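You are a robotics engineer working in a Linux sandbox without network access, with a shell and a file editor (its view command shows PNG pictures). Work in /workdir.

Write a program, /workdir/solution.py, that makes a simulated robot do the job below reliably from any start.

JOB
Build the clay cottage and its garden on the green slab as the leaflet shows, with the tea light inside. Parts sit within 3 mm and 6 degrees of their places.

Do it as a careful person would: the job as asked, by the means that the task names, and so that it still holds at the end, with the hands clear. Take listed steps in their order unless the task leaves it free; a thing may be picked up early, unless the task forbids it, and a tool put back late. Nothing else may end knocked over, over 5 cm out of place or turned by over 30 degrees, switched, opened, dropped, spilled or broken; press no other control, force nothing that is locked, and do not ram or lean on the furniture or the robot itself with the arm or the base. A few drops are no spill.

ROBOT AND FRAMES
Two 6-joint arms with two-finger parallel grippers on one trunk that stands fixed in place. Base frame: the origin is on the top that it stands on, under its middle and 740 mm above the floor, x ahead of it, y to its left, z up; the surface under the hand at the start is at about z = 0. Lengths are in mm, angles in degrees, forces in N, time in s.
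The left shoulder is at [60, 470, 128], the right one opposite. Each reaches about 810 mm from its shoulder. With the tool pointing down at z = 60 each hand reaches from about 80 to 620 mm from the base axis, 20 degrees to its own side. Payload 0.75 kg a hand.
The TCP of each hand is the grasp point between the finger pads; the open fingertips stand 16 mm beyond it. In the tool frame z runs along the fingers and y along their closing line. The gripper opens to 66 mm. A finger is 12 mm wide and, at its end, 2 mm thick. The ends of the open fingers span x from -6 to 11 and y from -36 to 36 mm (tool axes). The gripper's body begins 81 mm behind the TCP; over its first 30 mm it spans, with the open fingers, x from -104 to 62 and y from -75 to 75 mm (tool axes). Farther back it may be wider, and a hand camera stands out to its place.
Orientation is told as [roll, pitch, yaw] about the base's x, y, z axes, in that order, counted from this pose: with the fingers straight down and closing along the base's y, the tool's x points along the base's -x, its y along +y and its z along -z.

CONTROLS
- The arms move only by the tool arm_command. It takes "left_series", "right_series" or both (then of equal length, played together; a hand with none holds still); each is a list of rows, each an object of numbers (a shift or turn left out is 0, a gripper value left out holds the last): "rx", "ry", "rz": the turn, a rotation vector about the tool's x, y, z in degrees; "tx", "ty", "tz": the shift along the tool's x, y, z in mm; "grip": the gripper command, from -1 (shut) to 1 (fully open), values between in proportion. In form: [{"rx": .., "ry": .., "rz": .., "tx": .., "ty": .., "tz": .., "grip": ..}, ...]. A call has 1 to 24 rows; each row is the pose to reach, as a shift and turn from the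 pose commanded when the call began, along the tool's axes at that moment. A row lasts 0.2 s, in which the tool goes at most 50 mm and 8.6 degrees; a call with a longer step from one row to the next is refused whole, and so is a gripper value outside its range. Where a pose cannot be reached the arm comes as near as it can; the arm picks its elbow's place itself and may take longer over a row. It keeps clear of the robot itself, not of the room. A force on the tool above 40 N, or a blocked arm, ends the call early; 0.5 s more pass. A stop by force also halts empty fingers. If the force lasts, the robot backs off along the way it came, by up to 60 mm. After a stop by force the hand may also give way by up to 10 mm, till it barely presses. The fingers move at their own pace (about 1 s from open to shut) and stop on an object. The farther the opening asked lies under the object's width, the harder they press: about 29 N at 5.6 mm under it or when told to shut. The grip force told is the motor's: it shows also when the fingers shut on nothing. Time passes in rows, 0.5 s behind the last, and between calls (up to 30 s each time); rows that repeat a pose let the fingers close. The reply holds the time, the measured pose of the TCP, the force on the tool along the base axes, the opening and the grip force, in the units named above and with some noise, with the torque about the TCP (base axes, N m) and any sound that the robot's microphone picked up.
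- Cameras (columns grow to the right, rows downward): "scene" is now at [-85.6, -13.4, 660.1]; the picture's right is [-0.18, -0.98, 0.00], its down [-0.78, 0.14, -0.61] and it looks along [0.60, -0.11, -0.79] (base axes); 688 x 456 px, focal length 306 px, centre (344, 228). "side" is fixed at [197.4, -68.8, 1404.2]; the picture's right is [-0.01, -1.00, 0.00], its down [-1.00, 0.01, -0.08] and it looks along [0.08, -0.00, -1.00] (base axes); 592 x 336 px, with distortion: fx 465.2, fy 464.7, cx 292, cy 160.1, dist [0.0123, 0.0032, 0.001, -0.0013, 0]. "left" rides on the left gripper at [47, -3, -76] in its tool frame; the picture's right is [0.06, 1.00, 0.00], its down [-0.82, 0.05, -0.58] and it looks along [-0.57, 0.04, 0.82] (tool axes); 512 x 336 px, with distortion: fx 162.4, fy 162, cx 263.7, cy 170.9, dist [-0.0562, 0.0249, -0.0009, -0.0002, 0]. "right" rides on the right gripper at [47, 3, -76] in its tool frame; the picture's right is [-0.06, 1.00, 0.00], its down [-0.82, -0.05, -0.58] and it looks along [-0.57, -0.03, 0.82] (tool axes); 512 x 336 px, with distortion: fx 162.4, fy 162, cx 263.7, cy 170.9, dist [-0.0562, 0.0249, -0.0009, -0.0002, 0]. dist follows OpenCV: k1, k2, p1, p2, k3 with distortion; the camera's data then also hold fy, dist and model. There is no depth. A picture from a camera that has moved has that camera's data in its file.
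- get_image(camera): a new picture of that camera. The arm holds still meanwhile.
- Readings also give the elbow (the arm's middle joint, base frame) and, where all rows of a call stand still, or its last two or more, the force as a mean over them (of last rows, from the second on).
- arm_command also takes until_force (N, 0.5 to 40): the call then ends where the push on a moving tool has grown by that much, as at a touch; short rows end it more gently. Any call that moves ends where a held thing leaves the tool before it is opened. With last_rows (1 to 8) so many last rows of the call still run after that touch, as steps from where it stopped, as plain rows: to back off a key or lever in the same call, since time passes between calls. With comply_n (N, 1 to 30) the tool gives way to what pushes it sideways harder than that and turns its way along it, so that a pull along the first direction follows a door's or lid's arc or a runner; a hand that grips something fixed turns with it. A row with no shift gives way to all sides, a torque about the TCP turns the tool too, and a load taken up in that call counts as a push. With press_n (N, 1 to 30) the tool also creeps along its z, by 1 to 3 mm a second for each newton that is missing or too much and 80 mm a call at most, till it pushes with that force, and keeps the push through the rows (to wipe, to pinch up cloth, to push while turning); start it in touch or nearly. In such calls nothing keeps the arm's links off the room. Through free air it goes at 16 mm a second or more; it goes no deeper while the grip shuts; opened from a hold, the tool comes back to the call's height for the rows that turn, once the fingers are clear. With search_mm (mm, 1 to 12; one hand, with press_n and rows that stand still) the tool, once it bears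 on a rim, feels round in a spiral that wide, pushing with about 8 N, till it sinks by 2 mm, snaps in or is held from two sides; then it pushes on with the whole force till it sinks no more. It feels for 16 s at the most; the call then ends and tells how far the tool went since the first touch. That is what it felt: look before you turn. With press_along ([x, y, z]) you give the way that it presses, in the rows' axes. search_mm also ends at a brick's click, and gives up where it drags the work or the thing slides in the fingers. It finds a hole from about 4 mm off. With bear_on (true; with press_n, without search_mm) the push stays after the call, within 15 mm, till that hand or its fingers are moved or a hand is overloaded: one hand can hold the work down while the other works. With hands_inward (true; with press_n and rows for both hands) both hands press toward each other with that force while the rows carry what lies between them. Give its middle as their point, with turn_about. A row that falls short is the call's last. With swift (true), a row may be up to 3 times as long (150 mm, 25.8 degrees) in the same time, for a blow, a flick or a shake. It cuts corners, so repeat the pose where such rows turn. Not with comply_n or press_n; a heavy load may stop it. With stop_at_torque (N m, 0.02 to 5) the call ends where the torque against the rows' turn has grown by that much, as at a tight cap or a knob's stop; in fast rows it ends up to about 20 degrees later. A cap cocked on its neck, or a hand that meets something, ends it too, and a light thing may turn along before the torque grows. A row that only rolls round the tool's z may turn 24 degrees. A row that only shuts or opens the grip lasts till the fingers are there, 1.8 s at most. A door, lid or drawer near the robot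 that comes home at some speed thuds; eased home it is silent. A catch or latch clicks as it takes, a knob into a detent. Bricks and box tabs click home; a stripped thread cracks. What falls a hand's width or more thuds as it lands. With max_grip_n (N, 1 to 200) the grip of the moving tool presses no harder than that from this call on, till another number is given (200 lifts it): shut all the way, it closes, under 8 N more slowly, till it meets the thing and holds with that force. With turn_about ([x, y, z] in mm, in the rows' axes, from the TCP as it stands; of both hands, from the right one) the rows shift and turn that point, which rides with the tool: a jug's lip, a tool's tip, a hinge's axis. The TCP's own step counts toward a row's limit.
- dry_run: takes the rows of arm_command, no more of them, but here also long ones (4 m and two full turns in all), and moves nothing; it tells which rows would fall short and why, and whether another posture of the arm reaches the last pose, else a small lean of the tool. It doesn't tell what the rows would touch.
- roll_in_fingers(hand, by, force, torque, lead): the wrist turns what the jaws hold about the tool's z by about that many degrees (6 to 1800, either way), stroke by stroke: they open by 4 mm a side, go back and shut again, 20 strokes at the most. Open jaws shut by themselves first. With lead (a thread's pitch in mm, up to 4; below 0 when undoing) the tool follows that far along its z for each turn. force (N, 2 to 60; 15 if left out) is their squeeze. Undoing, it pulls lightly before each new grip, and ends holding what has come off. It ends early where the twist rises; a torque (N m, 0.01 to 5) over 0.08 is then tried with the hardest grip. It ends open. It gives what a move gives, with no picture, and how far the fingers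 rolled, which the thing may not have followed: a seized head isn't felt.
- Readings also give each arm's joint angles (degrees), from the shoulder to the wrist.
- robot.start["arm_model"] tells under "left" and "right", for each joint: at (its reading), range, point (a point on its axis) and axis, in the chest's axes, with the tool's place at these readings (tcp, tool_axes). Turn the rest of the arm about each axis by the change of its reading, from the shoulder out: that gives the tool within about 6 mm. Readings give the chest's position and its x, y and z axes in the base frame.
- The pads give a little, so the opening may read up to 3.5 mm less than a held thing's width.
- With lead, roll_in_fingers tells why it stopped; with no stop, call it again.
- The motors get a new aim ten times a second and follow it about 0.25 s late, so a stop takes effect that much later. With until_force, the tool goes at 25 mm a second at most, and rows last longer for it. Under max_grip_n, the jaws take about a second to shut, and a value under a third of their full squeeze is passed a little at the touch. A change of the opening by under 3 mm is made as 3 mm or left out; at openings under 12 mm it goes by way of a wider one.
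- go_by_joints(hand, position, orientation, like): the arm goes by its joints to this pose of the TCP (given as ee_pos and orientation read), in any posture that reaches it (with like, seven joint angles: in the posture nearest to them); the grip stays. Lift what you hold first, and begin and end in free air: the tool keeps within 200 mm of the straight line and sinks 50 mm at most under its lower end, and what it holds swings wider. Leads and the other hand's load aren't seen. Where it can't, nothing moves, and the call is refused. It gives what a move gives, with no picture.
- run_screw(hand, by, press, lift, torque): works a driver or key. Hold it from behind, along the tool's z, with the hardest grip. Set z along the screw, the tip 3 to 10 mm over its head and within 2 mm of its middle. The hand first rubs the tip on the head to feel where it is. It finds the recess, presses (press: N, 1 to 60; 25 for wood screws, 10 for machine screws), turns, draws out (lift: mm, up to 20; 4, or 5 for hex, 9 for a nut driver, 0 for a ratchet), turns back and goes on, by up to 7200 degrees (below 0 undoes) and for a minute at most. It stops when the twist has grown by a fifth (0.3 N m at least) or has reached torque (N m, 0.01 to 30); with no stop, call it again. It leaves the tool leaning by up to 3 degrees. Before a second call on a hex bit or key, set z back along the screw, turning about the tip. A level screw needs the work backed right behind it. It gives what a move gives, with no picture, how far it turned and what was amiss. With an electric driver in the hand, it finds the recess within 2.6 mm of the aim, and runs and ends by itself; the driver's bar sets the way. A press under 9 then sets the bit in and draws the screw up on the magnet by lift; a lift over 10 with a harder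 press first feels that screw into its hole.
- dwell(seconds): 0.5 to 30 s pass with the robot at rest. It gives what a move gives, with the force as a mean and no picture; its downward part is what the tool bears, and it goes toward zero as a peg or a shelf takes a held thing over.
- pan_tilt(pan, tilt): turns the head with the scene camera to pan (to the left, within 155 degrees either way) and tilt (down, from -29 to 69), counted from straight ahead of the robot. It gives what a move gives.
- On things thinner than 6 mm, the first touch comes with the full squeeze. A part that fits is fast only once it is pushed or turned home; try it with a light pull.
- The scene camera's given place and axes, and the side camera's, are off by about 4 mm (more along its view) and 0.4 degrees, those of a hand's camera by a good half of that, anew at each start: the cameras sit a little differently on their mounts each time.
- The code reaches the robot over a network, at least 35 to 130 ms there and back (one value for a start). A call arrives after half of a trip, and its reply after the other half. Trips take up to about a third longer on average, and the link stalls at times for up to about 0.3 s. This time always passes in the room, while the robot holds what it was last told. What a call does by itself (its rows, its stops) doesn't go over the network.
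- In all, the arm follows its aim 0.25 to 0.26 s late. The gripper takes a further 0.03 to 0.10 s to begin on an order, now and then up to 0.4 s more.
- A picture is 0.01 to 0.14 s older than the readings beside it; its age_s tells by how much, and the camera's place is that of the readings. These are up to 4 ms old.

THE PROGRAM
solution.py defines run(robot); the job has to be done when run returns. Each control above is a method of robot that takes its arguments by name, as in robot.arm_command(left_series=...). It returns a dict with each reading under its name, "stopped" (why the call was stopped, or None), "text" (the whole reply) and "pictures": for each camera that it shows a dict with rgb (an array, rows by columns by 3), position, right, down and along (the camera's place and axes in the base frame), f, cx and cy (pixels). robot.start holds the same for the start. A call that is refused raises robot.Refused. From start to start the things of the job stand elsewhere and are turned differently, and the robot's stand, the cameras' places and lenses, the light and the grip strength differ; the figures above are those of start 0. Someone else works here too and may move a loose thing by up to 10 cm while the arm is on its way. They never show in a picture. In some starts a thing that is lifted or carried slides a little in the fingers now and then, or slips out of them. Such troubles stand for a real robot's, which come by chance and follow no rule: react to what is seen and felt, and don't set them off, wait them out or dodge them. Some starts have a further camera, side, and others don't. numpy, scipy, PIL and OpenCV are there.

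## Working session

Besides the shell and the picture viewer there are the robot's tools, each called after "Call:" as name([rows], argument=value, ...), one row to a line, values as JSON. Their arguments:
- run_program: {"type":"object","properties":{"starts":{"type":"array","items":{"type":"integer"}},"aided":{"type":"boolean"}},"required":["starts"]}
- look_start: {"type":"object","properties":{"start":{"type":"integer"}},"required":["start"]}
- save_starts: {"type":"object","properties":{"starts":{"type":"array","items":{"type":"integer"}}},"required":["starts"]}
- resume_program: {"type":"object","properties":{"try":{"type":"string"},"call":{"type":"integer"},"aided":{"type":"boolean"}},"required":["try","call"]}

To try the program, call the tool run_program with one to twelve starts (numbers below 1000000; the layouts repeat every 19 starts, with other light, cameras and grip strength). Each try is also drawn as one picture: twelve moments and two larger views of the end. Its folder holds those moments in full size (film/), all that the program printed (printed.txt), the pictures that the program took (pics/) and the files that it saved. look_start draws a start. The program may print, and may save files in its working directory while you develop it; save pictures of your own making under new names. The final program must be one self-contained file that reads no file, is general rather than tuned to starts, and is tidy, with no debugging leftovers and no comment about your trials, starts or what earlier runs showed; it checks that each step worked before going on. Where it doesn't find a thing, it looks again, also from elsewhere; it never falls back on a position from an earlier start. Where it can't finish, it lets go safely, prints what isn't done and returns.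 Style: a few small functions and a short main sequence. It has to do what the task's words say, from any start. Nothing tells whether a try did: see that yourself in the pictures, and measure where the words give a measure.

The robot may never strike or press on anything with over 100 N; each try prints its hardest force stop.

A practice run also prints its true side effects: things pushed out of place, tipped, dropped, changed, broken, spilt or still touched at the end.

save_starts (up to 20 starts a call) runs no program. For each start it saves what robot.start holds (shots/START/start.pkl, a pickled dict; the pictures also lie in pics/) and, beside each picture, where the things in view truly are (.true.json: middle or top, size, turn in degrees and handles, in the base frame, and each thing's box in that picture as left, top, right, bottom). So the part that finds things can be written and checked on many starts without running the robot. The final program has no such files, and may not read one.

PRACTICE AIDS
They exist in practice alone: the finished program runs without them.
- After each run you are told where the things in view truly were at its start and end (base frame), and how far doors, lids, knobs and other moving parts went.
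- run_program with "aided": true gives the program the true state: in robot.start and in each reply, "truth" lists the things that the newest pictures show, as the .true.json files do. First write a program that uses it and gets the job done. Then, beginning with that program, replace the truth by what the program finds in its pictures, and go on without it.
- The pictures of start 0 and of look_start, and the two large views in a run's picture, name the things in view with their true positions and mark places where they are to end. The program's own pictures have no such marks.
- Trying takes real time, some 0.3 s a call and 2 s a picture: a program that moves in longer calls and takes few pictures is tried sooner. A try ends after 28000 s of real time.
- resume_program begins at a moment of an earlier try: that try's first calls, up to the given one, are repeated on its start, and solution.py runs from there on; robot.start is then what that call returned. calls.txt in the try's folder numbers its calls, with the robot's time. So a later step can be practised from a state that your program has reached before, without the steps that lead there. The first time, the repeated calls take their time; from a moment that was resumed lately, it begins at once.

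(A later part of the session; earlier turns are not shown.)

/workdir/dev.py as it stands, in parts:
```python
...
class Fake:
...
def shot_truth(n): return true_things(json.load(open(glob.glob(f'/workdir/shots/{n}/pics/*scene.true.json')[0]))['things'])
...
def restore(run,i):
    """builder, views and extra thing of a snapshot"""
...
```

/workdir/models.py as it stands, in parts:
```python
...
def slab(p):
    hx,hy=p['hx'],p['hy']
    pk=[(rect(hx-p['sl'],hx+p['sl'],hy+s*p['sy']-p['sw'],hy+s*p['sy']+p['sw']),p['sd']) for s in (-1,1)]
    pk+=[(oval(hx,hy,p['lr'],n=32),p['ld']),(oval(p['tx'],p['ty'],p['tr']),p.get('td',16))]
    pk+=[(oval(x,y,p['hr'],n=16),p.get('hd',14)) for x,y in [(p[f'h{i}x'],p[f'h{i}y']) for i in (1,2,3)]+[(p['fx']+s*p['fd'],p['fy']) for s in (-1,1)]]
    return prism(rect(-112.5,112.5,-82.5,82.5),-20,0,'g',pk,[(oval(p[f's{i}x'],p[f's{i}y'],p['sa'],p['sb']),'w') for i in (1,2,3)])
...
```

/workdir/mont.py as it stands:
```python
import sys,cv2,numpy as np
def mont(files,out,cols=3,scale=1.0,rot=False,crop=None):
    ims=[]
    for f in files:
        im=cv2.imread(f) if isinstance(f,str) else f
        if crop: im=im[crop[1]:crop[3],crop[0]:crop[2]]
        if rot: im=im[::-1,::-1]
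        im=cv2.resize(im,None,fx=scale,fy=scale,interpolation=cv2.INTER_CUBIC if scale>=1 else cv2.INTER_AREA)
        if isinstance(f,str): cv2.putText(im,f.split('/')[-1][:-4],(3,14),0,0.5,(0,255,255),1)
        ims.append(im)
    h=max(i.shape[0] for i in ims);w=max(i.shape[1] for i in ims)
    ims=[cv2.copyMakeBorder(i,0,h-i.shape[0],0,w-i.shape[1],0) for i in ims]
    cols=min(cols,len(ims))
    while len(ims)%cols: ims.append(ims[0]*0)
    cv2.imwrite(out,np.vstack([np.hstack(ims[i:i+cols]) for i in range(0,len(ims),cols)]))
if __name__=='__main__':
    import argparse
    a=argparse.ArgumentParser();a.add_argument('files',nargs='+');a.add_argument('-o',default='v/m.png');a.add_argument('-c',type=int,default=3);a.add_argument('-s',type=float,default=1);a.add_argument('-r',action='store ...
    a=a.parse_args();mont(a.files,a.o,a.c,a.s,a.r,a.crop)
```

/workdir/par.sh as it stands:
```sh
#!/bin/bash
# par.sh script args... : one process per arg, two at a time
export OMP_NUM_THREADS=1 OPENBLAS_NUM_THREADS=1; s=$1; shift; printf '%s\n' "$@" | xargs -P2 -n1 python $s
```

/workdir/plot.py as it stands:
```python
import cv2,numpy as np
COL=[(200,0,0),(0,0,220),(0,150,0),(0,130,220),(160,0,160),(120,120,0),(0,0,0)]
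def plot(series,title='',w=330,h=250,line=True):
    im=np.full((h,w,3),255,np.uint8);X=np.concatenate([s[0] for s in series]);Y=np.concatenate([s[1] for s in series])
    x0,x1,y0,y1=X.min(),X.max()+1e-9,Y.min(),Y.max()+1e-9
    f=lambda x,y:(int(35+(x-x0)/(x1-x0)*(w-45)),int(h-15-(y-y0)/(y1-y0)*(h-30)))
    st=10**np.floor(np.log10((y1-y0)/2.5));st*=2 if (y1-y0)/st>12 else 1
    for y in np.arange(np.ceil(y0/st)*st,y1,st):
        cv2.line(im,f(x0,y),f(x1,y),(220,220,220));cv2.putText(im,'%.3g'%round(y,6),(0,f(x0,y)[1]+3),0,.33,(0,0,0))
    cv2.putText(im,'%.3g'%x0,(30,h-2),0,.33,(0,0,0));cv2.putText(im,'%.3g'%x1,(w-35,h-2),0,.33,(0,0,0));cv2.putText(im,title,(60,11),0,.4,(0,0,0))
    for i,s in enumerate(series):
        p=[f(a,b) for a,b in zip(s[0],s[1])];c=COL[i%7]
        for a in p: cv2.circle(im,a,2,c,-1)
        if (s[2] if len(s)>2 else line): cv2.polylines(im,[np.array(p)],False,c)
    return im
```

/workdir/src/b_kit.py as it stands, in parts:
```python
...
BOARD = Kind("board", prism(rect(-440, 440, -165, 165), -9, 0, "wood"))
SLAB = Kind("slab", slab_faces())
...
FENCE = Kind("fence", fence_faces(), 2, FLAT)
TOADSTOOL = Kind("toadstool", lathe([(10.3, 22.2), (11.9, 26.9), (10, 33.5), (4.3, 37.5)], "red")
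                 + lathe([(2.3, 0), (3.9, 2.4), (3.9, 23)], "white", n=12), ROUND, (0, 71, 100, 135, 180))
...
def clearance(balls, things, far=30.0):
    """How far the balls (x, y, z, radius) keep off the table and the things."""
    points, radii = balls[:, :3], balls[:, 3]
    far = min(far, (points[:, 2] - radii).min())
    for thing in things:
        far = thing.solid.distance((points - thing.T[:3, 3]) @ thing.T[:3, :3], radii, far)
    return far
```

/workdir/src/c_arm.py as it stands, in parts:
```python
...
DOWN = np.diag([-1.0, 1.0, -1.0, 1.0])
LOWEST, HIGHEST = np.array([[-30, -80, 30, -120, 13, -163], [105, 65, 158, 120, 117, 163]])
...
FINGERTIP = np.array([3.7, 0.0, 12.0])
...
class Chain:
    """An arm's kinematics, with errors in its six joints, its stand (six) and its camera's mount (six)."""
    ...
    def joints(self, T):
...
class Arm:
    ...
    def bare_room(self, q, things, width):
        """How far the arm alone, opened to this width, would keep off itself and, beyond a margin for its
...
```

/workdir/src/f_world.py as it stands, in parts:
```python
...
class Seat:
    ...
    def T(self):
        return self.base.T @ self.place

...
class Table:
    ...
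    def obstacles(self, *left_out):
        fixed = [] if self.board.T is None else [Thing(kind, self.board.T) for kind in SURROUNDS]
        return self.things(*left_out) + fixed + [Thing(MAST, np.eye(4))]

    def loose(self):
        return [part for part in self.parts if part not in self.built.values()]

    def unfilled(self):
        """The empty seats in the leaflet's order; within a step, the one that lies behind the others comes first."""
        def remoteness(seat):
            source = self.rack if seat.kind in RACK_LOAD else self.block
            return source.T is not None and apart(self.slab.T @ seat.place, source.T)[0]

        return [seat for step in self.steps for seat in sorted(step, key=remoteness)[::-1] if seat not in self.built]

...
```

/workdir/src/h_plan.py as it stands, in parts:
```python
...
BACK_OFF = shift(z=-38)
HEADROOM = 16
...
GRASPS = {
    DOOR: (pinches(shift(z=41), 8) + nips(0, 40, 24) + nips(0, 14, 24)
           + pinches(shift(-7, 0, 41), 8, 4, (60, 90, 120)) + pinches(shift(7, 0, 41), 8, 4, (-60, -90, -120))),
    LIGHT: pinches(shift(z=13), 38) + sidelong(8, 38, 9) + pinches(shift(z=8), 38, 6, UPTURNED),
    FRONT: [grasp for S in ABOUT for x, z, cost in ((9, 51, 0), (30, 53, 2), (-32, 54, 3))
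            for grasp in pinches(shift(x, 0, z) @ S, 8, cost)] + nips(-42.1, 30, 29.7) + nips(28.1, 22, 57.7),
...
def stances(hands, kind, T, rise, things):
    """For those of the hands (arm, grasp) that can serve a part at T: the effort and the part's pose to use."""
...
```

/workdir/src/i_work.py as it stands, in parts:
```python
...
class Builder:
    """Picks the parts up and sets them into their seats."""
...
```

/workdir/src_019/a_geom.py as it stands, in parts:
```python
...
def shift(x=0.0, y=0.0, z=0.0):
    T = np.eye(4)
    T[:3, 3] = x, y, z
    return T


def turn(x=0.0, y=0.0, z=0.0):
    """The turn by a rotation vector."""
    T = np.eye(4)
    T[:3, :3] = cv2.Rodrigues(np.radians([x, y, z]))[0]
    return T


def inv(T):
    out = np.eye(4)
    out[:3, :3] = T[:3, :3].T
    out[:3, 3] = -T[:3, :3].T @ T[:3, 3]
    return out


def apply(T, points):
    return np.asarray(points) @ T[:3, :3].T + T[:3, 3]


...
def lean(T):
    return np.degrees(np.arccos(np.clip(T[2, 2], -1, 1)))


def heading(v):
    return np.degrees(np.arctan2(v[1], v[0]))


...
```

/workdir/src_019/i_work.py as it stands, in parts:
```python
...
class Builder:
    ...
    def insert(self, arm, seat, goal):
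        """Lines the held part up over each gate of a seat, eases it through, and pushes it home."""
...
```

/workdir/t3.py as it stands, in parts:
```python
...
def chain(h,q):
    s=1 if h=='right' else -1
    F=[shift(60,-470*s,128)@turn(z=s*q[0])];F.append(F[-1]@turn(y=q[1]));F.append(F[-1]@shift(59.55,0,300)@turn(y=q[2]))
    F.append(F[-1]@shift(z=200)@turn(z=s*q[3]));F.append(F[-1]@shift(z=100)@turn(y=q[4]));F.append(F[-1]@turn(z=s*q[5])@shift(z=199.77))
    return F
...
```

Call:
run_program(starts=[114,115,119,120,121,122,124,126,128,129], aided=true)

```text
start 114: the program ran to its end; ended at 1285 s after 705 calls; force stops 0; side effects: none; picture: runs/021_start114/film.png
truly, at the start (base frame, mm): green clay garden slab middle [401.0, -7.0, 19.0], turned -96.0 degrees; battery tea light middle [268.0, 23.0, 26.0], turned -106.0 degrees; cottage back wall middle [476.0, 230.0, 46.0], turned -90.0 degrees; cottage doorway wall middle [421.0, 230.0, 46.0], turned -90.0 degrees; blue clay door middle [256.0, 230.0, 42.0], turned -90.0 degrees; cottage gable wall middle [366.0, 230.0, 57.0], turned -90.0 degrees; cottage gable wall middle [311.0, 230.0, 57.0], turned -90.0 degrees; red clay roof middle [456.0, -210.0, 41.0], turned -90.0 degrees; square clay chimney middle [534.0, -340.0, 25.0], turned 136.0 degrees; clay tree trunk middle [446.0, -385.0, 44.0], turned -90.0 degrees; clay tree crown middle [341.0, -200.0, 30.0], turned -90.0 degrees; white clay fence middle [381.0, -355.0, 36.0], turned -90.0 degrees; red clay toadstool middle [220.0, -264.0, 27.0], turned 65.0 degrees; red clay toadstool middle [176.0, -380.0, 18.0], turned 153.0 degrees; red clay toadstool middle [171.0, -231.0, 18.0], turned -147.0 degrees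; cottage ware board middle [371.0, 0.0, 5.0], turned -90.0 degrees
truly, at the end (base frame, mm): green clay garden slab middle [401.0, -7.0, 19.0], turned -96.0 degrees; battery tea light middle [422.0, 21.0, 40.0], turned -57.0 degrees; cottage back wall middle [454.0, 17.0, 49.0], turned -96.0 degrees; cottage doorway wall middle [390.0, 24.0, 49.0], turned -96.0 degrees; blue clay door middle [392.0, 38.0, 40.0], turned -96.0 degrees; cottage gable wall middle [418.0, -22.0, 71.0], turned -6.0 degrees; cottage gable wall middle [427.0, 63.0, 71.0], turned -6.0 degrees; red clay roof middle [423.0, 21.0, 103.0], turned -96.0 degrees; square clay chimney middle [420.0, -5.0, 139.0], turned -96.0 degrees; clay tree trunk middle [428.0, -88.0, 46.0], turned 23.0 degrees; clay tree crown middle [428.0, -88.0, 84.0], turned -142.0 degrees; white clay fence middle [337.0, -59.0, 38.0], turned 84.0 degrees; red clay toadstool middle [335.0, 4.0, 35.0], turned -123.0 degrees; red clay toadstool middle [374.0, -92.0, 35.0], turned -19.0 degrees; red clay toadstool middle [356.0, 87.0, 35.0], turned 71.0 degrees; garden pieces block middle [361.0, -355.0, 18.0], turned -90.0 degrees
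The cottage and its garden are built.

start 115: the program ran to its end; ended at 1357 s after 717 calls; force stops 0; side effects: none; picture: runs/021_start115/film.png
truly, at the start (base frame, mm): green clay garden slab middle [361.0, 0.0, 19.0], turned -90.0 degrees; battery tea light middle [111.0, -113.0, 17.0], turned 173.0 degrees; cottage back wall middle [476.0, 230.0, 46.0], turned -90.0 degrees; cottage doorway wall middle [421.0, 230.0, 46.0], turned -90.0 degrees; blue clay door middle [256.0, 230.0, 42.0], turned -90.0 degrees; cottage gable wall middle [366.0, 230.0, 57.0], turned -90.0 degrees; cottage gable wall middle [311.0, 230.0, 57.0], turned -90.0 degrees; red clay roof middle [456.0, -210.0, 41.0], turned -90.0 degrees; square clay chimney middle [498.0, -341.0, 25.0], turned 131.0 degrees; clay tree trunk middle [446.0, -385.0, 44.0], turned -90.0 degrees; clay tree crown middle [341.0, -200.0, 30.0], turned -90.0 degrees; white clay fence middle [381.0, -355.0, 36.0], turned -90.0 degrees; red clay toadstool middle [231.0, -189.0, 27.0], turned 133.0 degrees; red clay toadstool middle [183.0, -382.0, 18.0], turned 33.0 degrees; red clay toadstool middle [194.0, -287.0, 18.0], turned 105.0 degrees; cottage ware board middle [371.0, 0.0, 5.0], turned -90.0 degrees
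truly, at the end (base frame, mm): green clay garden slab middle [361.0, 0.0, 19.0], turned -90.0 degrees; battery tea light middle [379.0, 30.0, 40.0], turned 55.0 degrees; cottage back wall middle [411.0, 31.0, 49.0], turned -90.0 degrees; cottage doorway wall middle [347.0, 31.0, 49.0], turned -90.0 degrees; blue clay door middle [347.0, 45.0, 40.0], turned -90.0 degrees; cottage gable wall middle [380.0, -12.0, 71.0], turned 0.0 degrees; cottage gable wall middle [380.0, 73.0, 71.0], turned 0.0 degrees; red clay roof middle [380.0, 31.0, 103.0], turned -90.0 degrees; square clay chimney middle [380.0, 5.0, 139.0], turned 180.0 degrees; clay tree trunk middle [396.0, -77.0, 46.0], turned 32.0 degrees; clay tree crown middle [397.0, -77.0, 84.0], turned -136.0 degrees; white clay fence middle [303.0, -57.0, 38.0], turned 90.0 degrees; red clay toadstool middle [306.0, 88.0, 35.0], turned 65.0 degrees; red clay toadstool middle [343.0, -88.0, 35.0], turned -142.0 degrees; red clay toadstool middle [294.0, 4.0, 35.0], turned -107.0 degrees; garden pieces block middle [361.0, -355.0, 18.0], turned -90.0 degrees
The cottage and its garden are built.

start 119: the program ran to its end; ended at 1446 s after 762 calls; force stops 0; side effects: none; picture: runs/021_start119/film.png
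truly, at the start (base frame, mm): green clay garden slab middle [311.0, -50.0, 19.0], turned -90.0 degrees; battery tea light middle [70.0, -131.0, 17.0], turned 130.0 degrees; cottage back wall middle [426.0, 180.0, 46.0], turned -90.0 degrees; cottage doorway wall middle [371.0, 180.0, 46.0], turned -90.0 degrees; blue clay door middle [206.0, 180.0, 42.0], turned -90.0 degrees; cottage gable wall middle [316.0, 180.0, 57.0], turned -90.0 degrees; cottage gable wall middle [261.0, 180.0, 57.0], turned -90.0 degrees; red clay roof middle [406.0, -260.0, 41.0], turned -90.0 degrees; square clay chimney middle [471.0, -388.0, 25.0], turned 56.0 degrees; clay tree trunk middle [396.0, -435.0, 44.0], turned -90.0 degrees; clay tree crown middle [291.0, -250.0, 30.0], turned -90.0 degrees; white clay fence middle [331.0, -405.0, 36.0], turned -90.0 degrees; red clay toadstool middle [148.0, -244.0, 18.0], turned -2.0 degrees; red clay toadstool middle [215.0, -212.0, 27.0], turned 65.0 degrees; red clay toadstool middle [147.0, -342.0, 18.0], turned -105.0 degrees; slab rack middle [321.0, 180.0, 18.0], turned -90.0 degrees
truly, at the end (base frame, mm): green clay garden slab middle [311.0, -50.0, 19.0], turned -90.0 degrees; battery tea light middle [329.0, -19.0, 40.0], turned 105.0 degrees; cottage back wall middle [361.0, -20.0, 49.0], turned -90.0 degrees; cottage doorway wall middle [297.0, -20.0, 49.0], turned -90.0 degrees; blue clay door middle [297.0, -6.0, 40.0], turned 90.0 degrees; cottage gable wall middle [329.0, -63.0, 71.0], turned 0.0 degrees; cottage gable wall middle [329.0, 23.0, 71.0], turned 0.0 degrees; red clay roof middle [329.0, -19.0, 103.0], turned -90.0 degrees; square clay chimney middle [328.0, -46.0, 139.0], turned 180.0 degrees; clay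 tree trunk middle [346.0, -127.0, 46.0], turned 31.0 degrees; clay tree crown middle [346.0, -127.0, 84.0], turned -135.0 degrees; white clay fence middle [253.0, -107.0, 38.0], turned 90.0 degrees; red clay toadstool middle [244.0, -47.0, 35.0], turned -29.0 degrees; red clay toadstool middle [256.0, 39.0, 35.0], turned -75.0 degrees; red clay toadstool middle [293.0, -138.0, 35.0], turned 63.0 degrees; garden pieces block middle [310.0, -405.0, 18.0], turned -90.0 degrees
Trying again: the right arm didn't get there (stopped in row 6 (right hand): the held thing left the tool; the commanded pose is now the measured one).
Trying again: the right arm didn't get there (out of reach).
The cottage and its garden are built.

start 120: the program ran to its end; ended at 1473 s after 787 calls; force stops 0; side effects: none; picture: runs/021_start120/film.png
truly, at the start (base frame, mm): green clay garden slab middle [380.0, 26.0, 19.0], turned 94.0 degrees; battery tea light middle [309.0, -139.0, 26.0], turned 74.0 degrees; cottage back wall middle [476.0, 230.0, 46.0], turned -90.0 degrees; cottage doorway wall middle [421.0, 230.0, 46.0], turned -90.0 degrees; blue clay door middle [256.0, 230.0, 42.0], turned -90.0 degrees; cottage gable wall middle [366.0, 230.0, 57.0], turned -90.0 degrees; cottage gable wall middle [311.0, 230.0, 57.0], turned -90.0 degrees; red clay roof middle [456.0, -210.0, 41.0], turned -90.0 degrees; square clay chimney middle [429.0, -452.0, 16.0], turned 76.0 degrees; clay tree trunk middle [446.0, -385.0, 44.0], turned -90.0 degrees; clay tree crown middle [341.0, -200.0, 30.0], turned -90.0 degrees; white clay fence middle [381.0, -355.0, 36.0], turned -90.0 degrees; red clay toadstool middle [177.0, -119.0, 18.0], turned 1.0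 degrees; red clay toadstool middle [192.0, -400.0, 18.0], turned 78.0 degrees; red clay toadstool middle [174.0, -178.0, 18.0], turned -164.0 degrees; slab rack middle [371.0, 230.0, 18.0], turned -90.0 degrees
truly, at the end (base frame, mm): green clay garden slab middle [380.0, 26.0, 19.0], turned 94.0 degrees; battery tea light middle [365.0, -5.0, 40.0], turned 169.0 degrees; cottage back wall middle [333.0, -8.0, 49.0], turned -86.0 degrees; cottage doorway wall middle [397.0, -3.0, 49.0], turned 94.0 degrees; blue clay door middle [397.0, -17.0, 40.0], turned -86.0 degrees; cottage gable wall middle [368.0, -48.0, 71.0], turned 4.0 degrees; cottage gable wall middle [362.0, 38.0, 71.0], turned 4.0 degrees; red clay roof middle [365.0, -6.0, 103.0], turned 94.0 degrees; square clay chimney middle [363.0, 20.0, 139.0], turned 94.0 degrees; clay tree trunk middle [340.0, 102.0, 46.0], turned -14.0 degrees; clay tree crown middle [341.0, 101.0, 84.0], turned -162.0 degrees; white clay fence middle [435.0, 87.0, 38.0], turned -86.0 degrees; red clay toadstool middle [393.0, 115.0, 35.0], turned -68.0 degrees; red clay toadstool middle [192.0, -400.0, 18.0], turned 78.0 degrees; red clay toadstool middle [174.0, -178.0, 18.0], turned -164.0 degrees; garden pieces block middle [363.0, -355.0, 18.0], turned -90.0 degrees
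Trying again: the chimney is not where it was seen.
Trying again: no grasp brings the toadstool to its place.
Trying again: no grasp brings the toadstool to its place.
Trying again: no grasp brings the toadstool to its place.
Trying again: no grasp brings the toadstool to its place.
Trying again: no grasp brings the toadstool to its place.
Trying again: no grasp brings the toadstool to its place.
Trying again: no grasp brings the toadstool to its place.
Trying again: no grasp brings the toadstool to its place.
Trying again: no grasp brings the toadstool to its place.
Trying again: no grasp brings the toadstool to its place.
Trying again: no grasp brings the toadstool to its place.
Trying again: no grasp brings the toadstool to its place.
Stopping: the toadstool could not be put in its place.
Not done: toadstool, toadstool.

start 121: the program ran to its end; ended at 1388 s after 765 calls; force stops 0; side effects: none; picture: runs/021_start121/film.png
truly, at the start (base frame, mm): green clay garden slab middle [409.0, 14.0, 19.0], turned -101.0 degrees; battery tea light middle [230.0, 9.0, 26.0], turned 70.0 degrees; cottage back wall middle [476.0, 230.0, 46.0], turned -90.0 degrees; cottage doorway wall middle [421.0, 230.0, 46.0], turned -90.0 degrees; blue clay door middle [256.0, 230.0, 42.0], turned -90.0 degrees; cottage gable wall middle [366.0, 230.0, 57.0], turned -90.0 degrees; cottage gable wall middle [311.0, 230.0, 57.0], turned -90.0 degrees; red clay roof middle [456.0, -210.0, 41.0], turned -90.0 degrees; square clay chimney middle [530.0, -367.0, 25.0], turned 5.0 degrees; clay tree trunk middle [446.0, -385.0, 44.0], turned -90.0 degrees; clay tree crown middle [341.0, -200.0, 30.0], turned -90.0 degrees; white clay fence middle [381.0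, -355.0, 36.0], turned -90.0 degrees; red clay toadstool middle [186.0, -163.0, 18.0], turned -47.0 degrees; red clay toadstool middle [164.0, -317.0, 18.0], turned 109.0 degrees; red clay toadstool middle [326.0, -355.0, 33.0], turned -90.0 degrees; slab rack middle [371.0, 230.0, 18.0], turned -90.0 degrees
truly, at the end (base frame, mm): green clay garden slab middle [409.0, 14.0, 19.0], turned -101.0 degrees; battery tea light middle [432.0, 41.0, 40.0], turned -116.0 degrees; cottage back wall middle [464.0, 35.0, 49.0], turned -101.0 degrees; cottage doorway wall middle [401.0, 47.0, 49.0], turned -101.0 degrees; blue clay door middle [404.0, 61.0, 40.0], turned -101.0 degrees; cottage gable wall middle [425.0, -2.0, 71.0], turned -11.0 degrees; cottage gable wall middle [441.0, 83.0, 71.0], turned -11.0 degrees; red clay roof middle [433.0, 41.0, 103.0], turned -101.0 degrees; square clay chimney middle [428.0, 15.0, 139.0], turned -12.0 degrees; clay tree trunk middle [428.0, -69.0, 46.0], turned 20.0 degrees; clay tree crown middle [428.0, -69.0, 84.0], turned -146.0 degrees; white clay fence middle [341.0, -31.0, 38.0], turned 79.0 degrees; red clay toadstool middle [372.0, 112.0, 35.0], turned 25.0 degrees; red clay toadstool middle [375.0, -68.0, 35.0], turned -35.0 degrees; red clay toadstool middle [344.0, 30.0, 35.0], turned -55.0 degrees; garden pieces block middle [361.0, -355.0, 18.0], turned -90.0 degrees
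The cottage and its garden are built.

start 122: the program ran to its end; ended at 1409 s after 781 calls; force stops 0; side effects: none; picture: runs/021_start122/film.png
truly, at the start (base frame, mm): green clay garden slab middle [418.0, -24.0, 19.0], turned 90.0 degrees; battery tea light middle [268.0, 108.0, 26.0], turned -77.0 degrees; cottage back wall middle [476.0, 230.0, 46.0], turned -90.0 degrees; cottage doorway wall middle [421.0, 230.0, 46.0], turned -90.0 degrees; blue clay door middle [256.0, 230.0, 42.0], turned -90.0 degrees; cottage gable wall middle [366.0, 230.0, 57.0], turned -90.0 degrees; cottage gable wall middle [311.0, 230.0, 57.0], turned -90.0 degrees; red clay roof middle [456.0, -210.0, 41.0], turned -90.0 degrees; square clay chimney middle [510.0, -297.0, 25.0], turned -58.0 degrees; clay tree trunk middle [446.0, -385.0, 44.0], turned -90.0 degrees; clay tree crown middle [341.0, -200.0, 30.0], turned -90.0 degrees; white clay fence middle [381.0, -355.0, 36.0], turned -90.0 degrees; red clay toadstool middle [186.0, -142.0, 18.0], turned -93.0 degrees; red clay toadstool middle [263.0, -229.0, 27.0], turned -71.0 degrees; red clay toadstool middle [186.0, -206.0, 18.0], turned -66.0 degrees; slab rack middle [371.0, 230.0, 18.0], turned -90.0 degrees
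truly, at the end (base frame, mm): green clay garden slab middle [418.0, -24.0, 19.0], turned 90.0 degrees; battery tea light middle [400.0, -53.0, 40.0], turned -7.0 degrees; cottage back wall middle [369.0, -54.0, 49.0], turned -90.0 degrees; cottage doorway wall middle [433.0, -54.0, 49.0], turned 90.0 degrees; blue clay door middle [432.0, -67.0, 40.0], turned -90.0 degrees; cottage gable wall middle [401.0, -97.0, 72.0], turned 0.0 degrees; cottage gable wall middle [401.0, -11.0, 71.0], turned 0.0 degrees; red clay roof middle [401.0, -52.0, 103.0], turned 90.0 degrees; square clay chimney middle [401.0, -27.0, 139.0], turned 0.0 degrees; clay tree trunk middle [383.0, 55.0, 46.0], turned -29.0 degrees; clay tree crown middle [383.0, 55.0, 84.0], turned 150.0 degrees; white clay fence middle [477.0, 34.0, 38.0], turned -90.0 degrees; red clay toadstool middle [437.0, 64.0, 35.0], turned -153.0 degrees; red clay toadstool middle [486.0, -26.0, 35.0], turned 70.0 degrees; red clay toadstool middle [474.0, -111.0, 35.0], turned -112.0 degrees; garden pieces block middle [361.0, -355.0, 18.0], turned -90.0 degrees
Trying again: the right arm didn't get there (stopped in row 8 (right hand): the held thing left the tool; the commanded pose is now the measured one).
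The cottage and its garden are built.

start 124: the program ran to its end; ended at 1355 s after 735 calls; force stops 0; side effects: none; picture: runs/021_start124/film.png
truly, at the start (base frame, mm): green clay garden slab middle [354.0, 18.0, 19.0], turned -77.0 degrees; battery tea light middle [208.0, -103.0, 26.0], turned 163.0 degrees; cottage back wall middle [476.0, 230.0, 46.0], turned -90.0 degrees; cottage doorway wall middle [421.0, 230.0, 46.0], turned -90.0 degrees; blue clay door middle [256.0, 230.0, 42.0], turned -90.0 degrees; cottage gable wall middle [366.0, 230.0, 57.0], turned -90.0 degrees; cottage gable wall middle [311.0, 230.0, 57.0], turned -90.0 degrees; red clay roof middle [456.0, -210.0, 41.0], turned -90.0 degrees; square clay chimney middle [511.0, -394.0, 25.0], turned 139.0 degrees; clay tree trunk middle [446.0, -385.0, 44.0], turned -90.0 degrees; clay tree crown middle [341.0, -200.0, 30.0], turned -90.0 degrees; white clay fence middle [381.0, -355.0, 36.0], turned -90.0 degrees; red clay toadstool middle [253.0, -157.0, 27.0], turned 25.0 degrees; red clay toadstool middle [188.0, -393.0, 9.0], turned 97.0 degrees; red clay toadstool middle [195.0, -234.0, 18.0], turned 11.0 degrees; slab rack middle [371.0, 230.0, 18.0], turned -90.0 degrees
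truly, at the end (base frame, mm): green clay garden slab middle [354.0, 18.0, 19.0], turned -77.0 degrees; battery tea light middle [365.0, 51.0, 40.0], turned 171.0 degrees; cottage back wall middle [396.0, 58.0, 49.0], turned -78.0 degrees; cottage doorway wall middle [334.0, 44.0, 49.0], turned -78.0 degrees; blue clay door middle [331.0, 58.0, 40.0], turned -77.0 degrees; cottage gable wall middle [374.0, 8.0, 71.0], turned 12.0 degrees; cottage gable wall middle [355.0, 92.0, 71.0], turned 13.0 degrees; red clay roof middle [364.0, 51.0, 103.0], turned -78.0 degrees; square clay chimney middle [370.0, 25.0, 139.0], turned -168.0 degrees; clay tree trunk middle [406.0, -50.0, 46.0], turned 25.0 degrees; clay tree crown middle [405.0, -51.0, 84.0], turned -123.0 degrees; white clay fence middle [310.0, -51.0, 38.0], turned 103.0 degrees; red clay toadstool middle [281.0, 92.0, 35.0], turned 119.0 degrees; red clay toadstool middle [356.0, -72.0, 35.0], turned -170.0 degrees; red clay toadstool middle [288.0, 6.0, 35.0], turned 177.0 degrees; garden pieces block middle [361.0, -355.0, 18.0], turned -90.0 degrees
The cottage and its garden are built.

start 126: the program ran to its end; ended at 1401 s after 750 calls; force stops 0; side effects: none; picture: runs/021_start126/film.png
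truly, at the start (base frame, mm): green clay garden slab middle [401.0, -31.0, 19.0], turned -173.0 degrees; battery tea light middle [172.0, 4.0, 17.0], turned -134.0 degrees; cottage back wall middle [476.0, 180.0, 46.0], turned -90.0 degrees; cottage doorway wall middle [421.0, 180.0, 46.0], turned -90.0 degrees; blue clay door middle [256.0, 180.0, 42.0], turned -90.0 degrees; cottage gable wall middle [366.0, 180.0, 57.0], turned -90.0 degrees; cottage gable wall middle [311.0, 180.0, 57.0], turned -90.0 degrees; red clay roof middle [467.0, -223.0, 41.0], turned -103.0 degrees; square clay chimney middle [417.0, -513.0, 16.0], turned 26.0 degrees; clay tree trunk middle [446.0, -435.0, 44.0], turned -90.0 degrees; clay tree crown middle [341.0, -250.0, 30.0], turned -90.0 degrees; white clay fence middle [381.0, -405.0, 36.0], turned -90.0 degrees; red clay toadstool middle [230.0, -105.0, 27.0], turned 69.0 degrees; red clay toadstool middle [229.0, -315.0, 27.0], turned -143.0 degrees; red clay toadstool middle [188.0, -347.0, 18.0], turned 4.0 degrees; cottage ware board middle [371.0, -50.0, 5.0], turned -90.0 degrees
truly, at the end (base frame, mm): green clay garden slab middle [401.0, -31.0, 19.0], turned -173.0 degrees; battery tea light middle [434.0, -44.0, 40.0], turned -51.0 degrees; cottage back wall middle [437.0, -77.0, 49.0], turned -173.0 degrees; cottage doorway wall middle [429.0, -14.0, 49.0], turned -173.0 degrees; blue clay door middle [443.0, -11.0, 40.0], turned -173.0 degrees; cottage gable wall middle [475.0, -40.0, 71.0], turned -82.0 degrees; cottage gable wall middle [391.0, -51.0, 71.0], turned -82.0 degrees; red clay roof middle [433.0, -46.0, 103.0], turned -172.0 degrees; square clay chimney middle [406.0, -49.0, 139.0], turned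 98.0 degrees; clay tree trunk middle [329.0, -75.0, 46.0], turned 36.0 degrees; clay tree crown middle [329.0, -75.0, 84.0], turned -173.0 degrees; white clay fence middle [337.0, 20.0, 38.0], turned 7.0 degrees; red clay toadstool middle [481.0, 36.0, 35.0], turned 80.0 degrees; red clay toadstool middle [396.0, 36.0, 35.0], turned 62.0 degrees; red clay toadstool middle [311.0, -24.0, 35.0], turned 135.0 degrees; garden pieces block middle [361.0, -404.0, 18.0], turned -90.0 degrees
Trying again: the roof is not where it was seen.
The cottage and its garden are built.

start 128: the program ran to its end; ended at 1326 s after 740 calls; force stops 0; side effects: none; picture: runs/021_start128/film.png
truly, at the start (base frame, mm): green clay garden slab middle [378.0, -58.0, 19.0], turned -95.0 degrees; battery tea light middle [227.0, -102.0, 26.0], turned 38.0 degrees; cottage back wall middle [476.0, 180.0, 46.0], turned -90.0 degrees; cottage doorway wall middle [421.0, 180.0, 46.0], turned -90.0 degrees; blue clay door middle [256.0, 180.0, 42.0], turned -90.0 degrees; cottage gable wall middle [366.0, 180.0, 57.0], turned -90.0 degrees; cottage gable wall middle [311.0, 180.0, 57.0], turned -90.0 degrees; red clay roof middle [456.0, -260.0, 41.0], turned -90.0 degrees; square clay chimney middle [378.0, -533.0, 16.0], turned -12.0 degrees; clay tree trunk middle [446.0, -435.0, 44.0], turned -90.0 degrees; clay tree crown middle [341.0, -250.0, 30.0], turned -90.0 degrees; white clay fence middle [381.0, -405.0, 36.0], turned -90.0 degrees; red clay toadstool middle [177.0, -381.0, 18.0], turned 7.0 degrees; red clay toadstool middle [209.0, -449.0, 27.0], turned -16.0 degrees; red clay toadstool middle [164.0, -330.0, 18.0], turned 170.0 degrees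; cottage ware board middle [371.0, -50.0, 5.0], turned -90.0 degrees
truly, at the end (base frame, mm): green clay garden slab middle [378.0, -58.0, 19.0], turned -95.0 degrees; battery tea light middle [399.0, -30.0, 40.0], turned -55.0 degrees; cottage back wall middle [430.0, -33.0, 49.0], turned -95.0 degrees; cottage doorway wall middle [366.0, -27.0, 49.0], turned -95.0 degrees; blue clay door middle [368.0, -14.0, 40.0], turned -95.0 degrees; cottage gable wall middle [394.0, -73.0, 71.0], turned -5.0 degrees; cottage gable wall middle [402.0, 13.0, 71.0], turned -5.0 degrees; red clay roof middle [398.0, -31.0, 103.0], turned -95.0 degrees; square clay chimney middle [395.0, -57.0, 139.0], turned 175.0 degrees; clay tree trunk middle [406.0, -139.0, 46.0], turned 13.0 degrees; clay tree crown middle [406.0, -139.0, 84.0], turned 26.0 degrees; white clay fence middle [315.0, -111.0, 38.0], turned 85.0 degrees; red clay toadstool middle [311.0, -50.0, 35.0], turned -173.0 degrees; red clay toadstool middle [353.0, -144.0, 35.0], turned -170.0 degrees; red clay toadstool middle [331.0, 34.0, 35.0], turned -7.0 degrees; garden pieces block middle [361.0, -405.0, 18.0], turned -90.0 degrees
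The cottage and its garden are built.

start 129: the program ran to its end; ended at 1607 s after 853 calls; force stops 0; side effects: none; picture: runs/021_start129/film.png
truly, at the start (base frame, mm): green clay garden slab middle [325.0, 8.0, 19.0], turned -63.0 degrees; battery tea light middle [64.0, -181.0, 17.0], turned 96.0 degrees; cottage back wall middle [426.0, 230.0, 46.0], turned -90.0 degrees; cottage doorway wall middle [371.0, 230.0, 46.0], turned -90.0 degrees; blue clay door middle [206.0, 230.0, 42.0], turned -90.0 degrees; cottage gable wall middle [316.0, 230.0, 57.0], turned -90.0 degrees; cottage gable wall middle [261.0, 230.0, 57.0], turned -90.0 degrees; red clay roof middle [406.0, -210.0, 41.0], turned -90.0 degrees; square clay chimney middle [435.0, -463.0, 10.0], turned 172.0 degrees; clay tree trunk middle [396.0, -385.0, 44.0], turned -90.0 degrees; clay tree crown middle [291.0, -200.0, 30.0], turned -90.0 degrees; white clay fence middle [331.0, -355.0, 36.0], turned -90.0 degrees; red clay toadstool middle [158.0, -306.0, 27.0], turned 35.0 degrees; red clay toadstool middle [220.0, -216.0, 27.0], turned 118.0 degrees; red clay toadstool middle [276.0, -355.0, 33.0], turned -90.0 degrees; cottage ware board middle [321.0, 0.0, 5.0], turned -90.0 degrees
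truly, at the end (base frame, mm): green clay garden slab middle [325.0, 8.0, 19.0], turned -63.0 degrees; battery tea light middle [327.0, 43.0, 40.0], turned -149.0 degrees; cottage back wall middle [356.0, 58.0, 49.0], turned -63.0 degrees; cottage doorway wall middle [299.0, 29.0, 49.0], turned -63.0 degrees; blue clay door middle [292.0, 41.0, 40.0], turned -63.0 degrees; cottage gable wall middle [346.0, 5.0, 71.0], turned 27.0 degrees; cottage gable wall middle [307.0, 81.0, 71.0], turned 27.0 degrees; red clay roof middle [327.0, 43.0, 103.0], turned -63.0 degrees; square clay chimney middle [339.0, 20.0, 139.0], turned 27.0 degrees; clay tree trunk middle [391.0, -45.0, 46.0], turned 41.0 degrees; clay tree crown middle [391.0, -45.0, 84.0], turned -123.0 degrees; white clay fence middle [299.0, -69.0, 38.0], turned 117.0 degrees; red clay toadstool middle [264.0, -19.0, 35.0], turned -132.0 degrees; red clay toadstool middle [236.0, 63.0, 35.0], turned -5.0 degrees; red clay toadstool middle [349.0, -78.0, 35.0], turned -166.0 degrees; garden pieces block middle [311.0, -355.0, 18.0], turned -90.0 degrees
Trying again: the chimney is not where it was seen.
Trying again: the chimney is not where it was seen.
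Trying again: the chimney is not where it was seen.
Trying again: the chimney is not where it was seen.
The cottage and its garden are built.
```

```bash
cd /workdir; python ev.py runs/021_*; cat > t42.py <<'E'
from dev import *
nm=lambda h:h[0].name[0]+'%d'%round(lean(h[1].T@DOWN)*np.sign(-h[1].T[2,0]))+'@%d'%round(apply(h[1].T,FINGERTIP)[2])
B,V,p=restore(sys.argv[1],int(sys.argv[2]));W=B.table;th=W.obstacles(*W.parts[-3:])
for seat in W.steps[-1][1:2]:
  print(seat.T[:3,3],apply(inv(W.board.T),seat.T[:3,3]))
  for a in B.arms:
    for g in GRASPS[TOADSTOOL]:
        R=[]
        for k in range(0,360,5):
            S=turn(z=k);tool=seat.T@S@g.T;Q=np.array([a.chain.joints(T) for T in (tool, shift(z=28) @ tool, tool @ BACK_OFF, tool @ shift(z=-18))])
            m=np.minimum(Q-LOWEST,HIGHEST-Q).min(0)
            if m.min()<-8: continue
            r=[a.bare_room(q,th,g.openings[-1]) for q in Q];q=Q[np.argmin(r)]
            R.append((round(min(r),1),k,'j%d:%d'%(m.argmin()+1,m.min()),np.argmin(r),*sorted('%.1f%s'%(float(a.bare_room(q,[t],g.openings[-1])),t.kind.name[:3]) for t in th if a.bare_room(q,[t],g.openings[-1])<4)))
        R.sort(key=lambda r:-r[0])
        if R and R[0][0]>-3: print('  ',nm((a,g)),*R[0])
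E
grep "locate toadstool" runs/021_start120/notes.txt | tail -1; python t42.py 021_start120 $(grep "locate toadstool" runs/021_start120/notes.txt | tail -1 | sed 's/.*#//')
```

```text
021_start114 do:0.4/0 te:0.1/0 do:0.4/0 ba:0.6/0 ga:1.0/0 ga:0.7/0 ro:1.0/0 ch:0.7/0 tr:0.4/0 cr:0.4/0 fe:0.5/0 to:1.0/0 to:1.3/0 to:1.2/0 | slab moved [0. 0.] 0.0 calls 705
021_start115 do:1.0/0 te:0.1/0 do:1.0/0 ba:1.0/0 ga:1.1/0 ga:1.5/0 ro:1.4/0 ch:1.4/0 tr:1.0/0 cr:1.4/0 fe:1.0/0 to:0.7/0 to:1.3/0 to:0.7/0 | slab moved [0. 0.] 0.0 calls 717
021_start119 do:0.0/0 te:1.0/0 do:0.0/0 ba:0.0/0 ga:0.5/0 ga:0.5/0 ro:1.0/0 ch:1.0/0 tr:1.0/0 cr:1.0/0 fe:1.0/0 to:0.8/0 to:0.8/0 to:1.2/0 | slab moved [0. 0.] 0.0 calls 762
021_start120 do:0.1/0 te:0.9/0 do:0.9/0 ba:1.0/0 ga:1.0/0 ga:1.0/0 ro:1.2/0 ch:1.0/0 tr:0.7/0 cr:1.4/0 fe:1.5/0 to:1.4/0 to:342.3/0!! to:293.3/0!! | slab moved [0. 0.] 0.0 calls 787
021_start121 do:1.2/0 te:1.1/0 do:0.9/0 ba:1.1/0 ga:1.0/0 ga:1.0/0 ro:1.2/0 ch:0.8/0 tr:0.5/0 cr:0.5/0 fe:0.9/0 to:1.3/0 to:0.8/0 to:1.4/0 | slab moved [0. 0.] 0.0 calls 765
021_start122 do:1.0/0 te:1.0/0 do:1.0/0 ba:1.0/0 ga:1.1/2 ga:1.1/1 ro:2.2/0 ch:1.4/0 tr:1.0/0 cr:1.0/0 fe:1.0/0 to:1.2/0 to:1.6/0 to:1.6/0 | slab moved [0. 0.] 0.0 calls 781
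021_start124 do:0.6/0 te:0.4/0 do:0.4/0 ba:0.5/0 ga:1.3/0 ga:1.5/0 ro:0.8/0 ch:1.1/0 tr:0.4/0 cr:1.1/0 fe:0.8/0 to:0.8/0 to:0.8/0 to:1.1/0 | slab moved [0. 0.] 0.0 calls 735
021_start126 do:0.7/0 te:1.6/0 do:0.6/2 ba:0.1/2 ga:0.8/1 ga:1.0/1 ro:0.8/0 ch:1.3/1 tr:1.2/0 cr:1.2/0 fe:0.8/0 to:0.9/0 to:0.8/0 to:2.0/0 | slab moved [0. 0.] 0.0 calls 750
021_start128 do:1.1/0 te:0.6/0 do:0.7/0 ba:0.7/0 ga:0.6/0 ga:1.1/0 ro:1.4/0 ch:1.9/0 tr:0.3/0 cr:0.3/0 fe:0.4/0 to:1.0/0 to:1.2/0 to:0.9/0 | slab moved [0. 0.] 0.0 calls 740
021_start129 do:0.6/0 te:0.4/0 do:0.6/0 ba:0.6/0 ga:1.0/0 ga:1.1/0 ro:0.4/0 ch:0.3/0 tr:0.9/0 cr:0.9/0 fe:1.2/0 to:1.0/0 to:1.1/0 to:1.7/0 | slab moved [0. 0.] 0.0 calls 853
[784] locate toadstool (184.2 -401.5 19) 1.22 0.76 from (184.3 -401.4 18.9) #142
[439.26  26.65  17.  ] [-27.58  76.59   8.  ]
   l-45@26 -2.0 315 j3:3 0 -2.0fen
   l-30@26 -1.0 340 j2:22 0 -1.0roo 0.2fen
   l-15@26 1.2 315 j3:-3 0 1.2fen 1.6roo
   l15@26 0.8 135 j3:-4 0 0.8roo 1.7fen
   l30@26 -0.9 155 j2:20 0 -0.9fen 0.3roo
   l40@26 -1.7 135 j3:2 0 -1.7fen
   l50@26 -2.1 165 j2:25 3 -2.1fen
   l60@26 -1.8 170 j2:26 2 -1.8fen
   l65@28 -2.0 175 j2:27 0 -2.0sla 0.4roo 3.4fen
   r-45@26 2.6 205 j3:-1 0 2.6roo
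   r40@26 -1.3 20 j3:3 0 -1.3roo
   r50@26 3.6 25 j3:1 0 3.6roo
   r60@26 5.7 25 j2:1 0
   r70@26 6.5 25 j2:0 0
   r65@28 8.1 25 j2:1 0
```

```bash
cd /workdir && cat > t54.py <<'E'
# seat-side feasibility on random slab poses
from dev import *
rng=np.random.default_rng(int(sys.argv[1]));N=int(os.environ.get('N',40));bad=0;t0=time.time()
for it in range(N):
    B=Builder(Fake(0));W=B.table;th=shot_truth(1);by=rng.choice([0,-50])
    for t in W.stands+[W.board]+W.parts:
        u=[u for u in th if u.kind is t.kind]
        if u: th.remove(u[0]);t.T=shift(y=by)@u[0].T
    for a in B.arms: a.chain=Chain(a.chain.side,rng.normal(size=18)*np.repeat([.6,2,1,.1,2,.2],3))
    while 1:
        x,y,yaw=371+rng.uniform(0,50),by+rng.uniform(-30,30),rng.uniform(-180,180);W.slab.T=shift(x,y,29)@turn(z=yaw)
        d=apply(W.slab.T,SLAB.solid.dots)
        if clearance(np.insert(d,3,0,1),[W.rack,W.roof])>2 and d[:,0].max()<536: break
    out=[]
    for seat in W.unfilled():
        p=[p for p in W.loose() if p.kind is seat.kind][0];things=W.obstacles(p)
        ok=any(stances([h],p.kind,seat.T,seat.depth+HEADROOM,things) for h in sorted(itertools.product(B.arms,GRASPS[p.kind]),key=lambda h:h[1].cost))
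        if not ok: out.append('%s%s'%(seat.kind.name[:5],seat.T[:2,3].round()))
        p.T=seat.T;W.built[seat]=p
    if out: bad+=1;print('%.0f %.0f %.0f'%(x,y,yaw),*out)
print('bad',bad,'of',N,'%.0fs'%(time.time()-t0))
E
N=80 ./par.sh t54.py 1 2; python - <<'E'
from dev import *
for n in range(19):
    th=shot_truth(n);s=[t for t in th if t.kind is SLAB][0];b=[t for t in th if t.kind is BOARD][0];print(n,b.T[:2,3],(s.T-b.T)[:2,3],round(heading(s.T[:,0])),end='; ')
E
```

```text
384 26 28 fence[463.   2.]
382 10 44 fence[464.   8.]
bad 2 of 80 28s
394 -26 51 fence[476. -18.]
394 -36 59 fence[474. -16.]
bad 2 of 80 29s
0 [371.   0.] [30. -7.] -96; 1 [371.   0.] [-10.   0.] -90; 2 [371.   0.] [-10.   0.] -90; 3 [371.   0.] [-5. 16.] -14; 4 [371.   0.] [14. 11.] 100; 5 [321. -50.] [-10.   0.] -90; 6 [371.   0.] [ 9. 26.] 94; 7 [371.   0.] [38. 14.] -101; 8 [371.   0.] [ 47. -24.] 90; 9 [321. -50.] [36. 15.] 107; 10 [371.   0.] [-17.  18.] -77; 11 [371.   0.] [-10.   0.] -90; 12 [371. -50.] [30. 19.] -173; 13 [371.   0.] [-3. 18.] -75; 14 [371. -50.] [ 7. -8.] -95; 15 [321.   0.] [4. 8.] -63; 16 [371.   0.] [-10.   0.] -90; 17 [371.   0.] [33. 17.] -179; 18 [321. -50.] [42. -1.] -173; 
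```

```bash
cd /workdir && cat > t55.py <<'E'
from dev import *
nm=lambda h:h[0].name[0]+'%d'%round(lean(h[1].T@DOWN)*np.sign(-h[1].T[2,0]))+'@%d'%round(apply(h[1].T,FINGERTIP)[0])
for x,y,yaw,by in ((384,26,28,0),(382,10,44,0),(394,-26,51,-50),(394,-36,59,-50)):
    B=Builder(Fake(0));W=B.table;th=shot_truth(1)
    for t in W.stands+[W.board]+W.parts:
        u=[u for u in th if u.kind is t.kind]
        if u: th.remove(u[0]);t.T=shift(y=by)@u[0].T
    W.slab.T=shift(x,y,29)@turn(z=yaw)
    for seat in W.unfilled():
        p=[p for p in W.loose() if p.kind is seat.kind][0];th=W.obstacles(p)
        if p.kind is FENCE: break
        p.T=seat.T;W.built[seat]=p
    R=[]
    for a in B.arms:
      for g in GRASPS[FENCE]:
        for S in FENCE.turns:
            tool=seat.T@S@g.T;Q=np.array([a.chain.joints(T) for T in (tool, shift(z=28) @ tool, tool @ BACK_OFF, tool @ shift(z=-18))])
            m=np.minimum(Q-LOWEST,HIGHEST-Q).min(0)
            if m.min()<-8: continue
            r=[a.bare_room(q,th,g.openings[-1]) for q in Q];q=Q[np.argmin(r)]
            R.append((round(min(r),1),nm((a,g)),'j%d:%d'%(m.argmin()+1,m.min()),np.argmin(r),*sorted('%.1f%s'%(float(a.bare_room(q,[t],g.openings[-1])),t.kind.name[:3]) for t in th if a.bare_room(q,[t],g.openings[-1])<4)))
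    print(x,y,yaw)
    for r in sorted(R)[::-1][:5]: print('   ',*r)
E
python t55.py
```

```text
384 26 28
    -5.7 r15@0 j3:4 0 -5.7roo 3.2chi
    -5.7 r-15@-14 j3:0 0 -5.7roo
    -7.6 r-15@0 j6:7 0 -3.9chi -7.6roo
    -10.1 r15@-14 j3:14 0 -10.1chi -5.7roo
    -10.5 r70@28 j2:8 0 -1.5bac -1.5bac -1.5blo -1.5chi -1.5cro -1.5doo -1.5doo -1.5gab -1.5gab -1.5lea -1.5mas -1.5pot -1.5rac -1.5roo -1.5sid -1.5tea -1.5toa -1.5toa -1.5toa -1.5tru -10.5boa -9.2sla
382 10 44
    -5.7 r15@0 j3:2 0 -5.7roo 3.2chi
    -10.1 r15@-14 j3:13 0 -10.1chi -5.7roo
    -13.8 r30@28 j2:18 0 -13.8roo
    -13.8 r15@-28 j2:20 0 -13.8chi -5.7roo
    -15.5 r30@14 j2:22 0 -15.5roo -7.0chi
394 -26 51
    0.6 r15@14 j3:0 0 0.6roo
    -5.7 r15@0 j3:12 0 -5.7roo 3.2chi
    -10.1 r15@-14 j2:20 0 -10.1chi -5.7roo
    -13.7 r15@-28 j2:23 0 -13.7chi -5.7roo
    -13.8 r30@28 j2:21 0 -13.8roo
394 -36 59
    0.6 r15@14 j3:0 0 0.6roo
    -5.7 r15@0 j3:11 0 -5.7roo 3.2chi
    -5.7 r-15@-14 j6:-4 0 -5.7roo
    -7.6 r-15@0 j6:-3 0 -3.9chi -7.6roo
    -10.1 r15@-14 j2:20 0 -10.1chi -5.7roo
```

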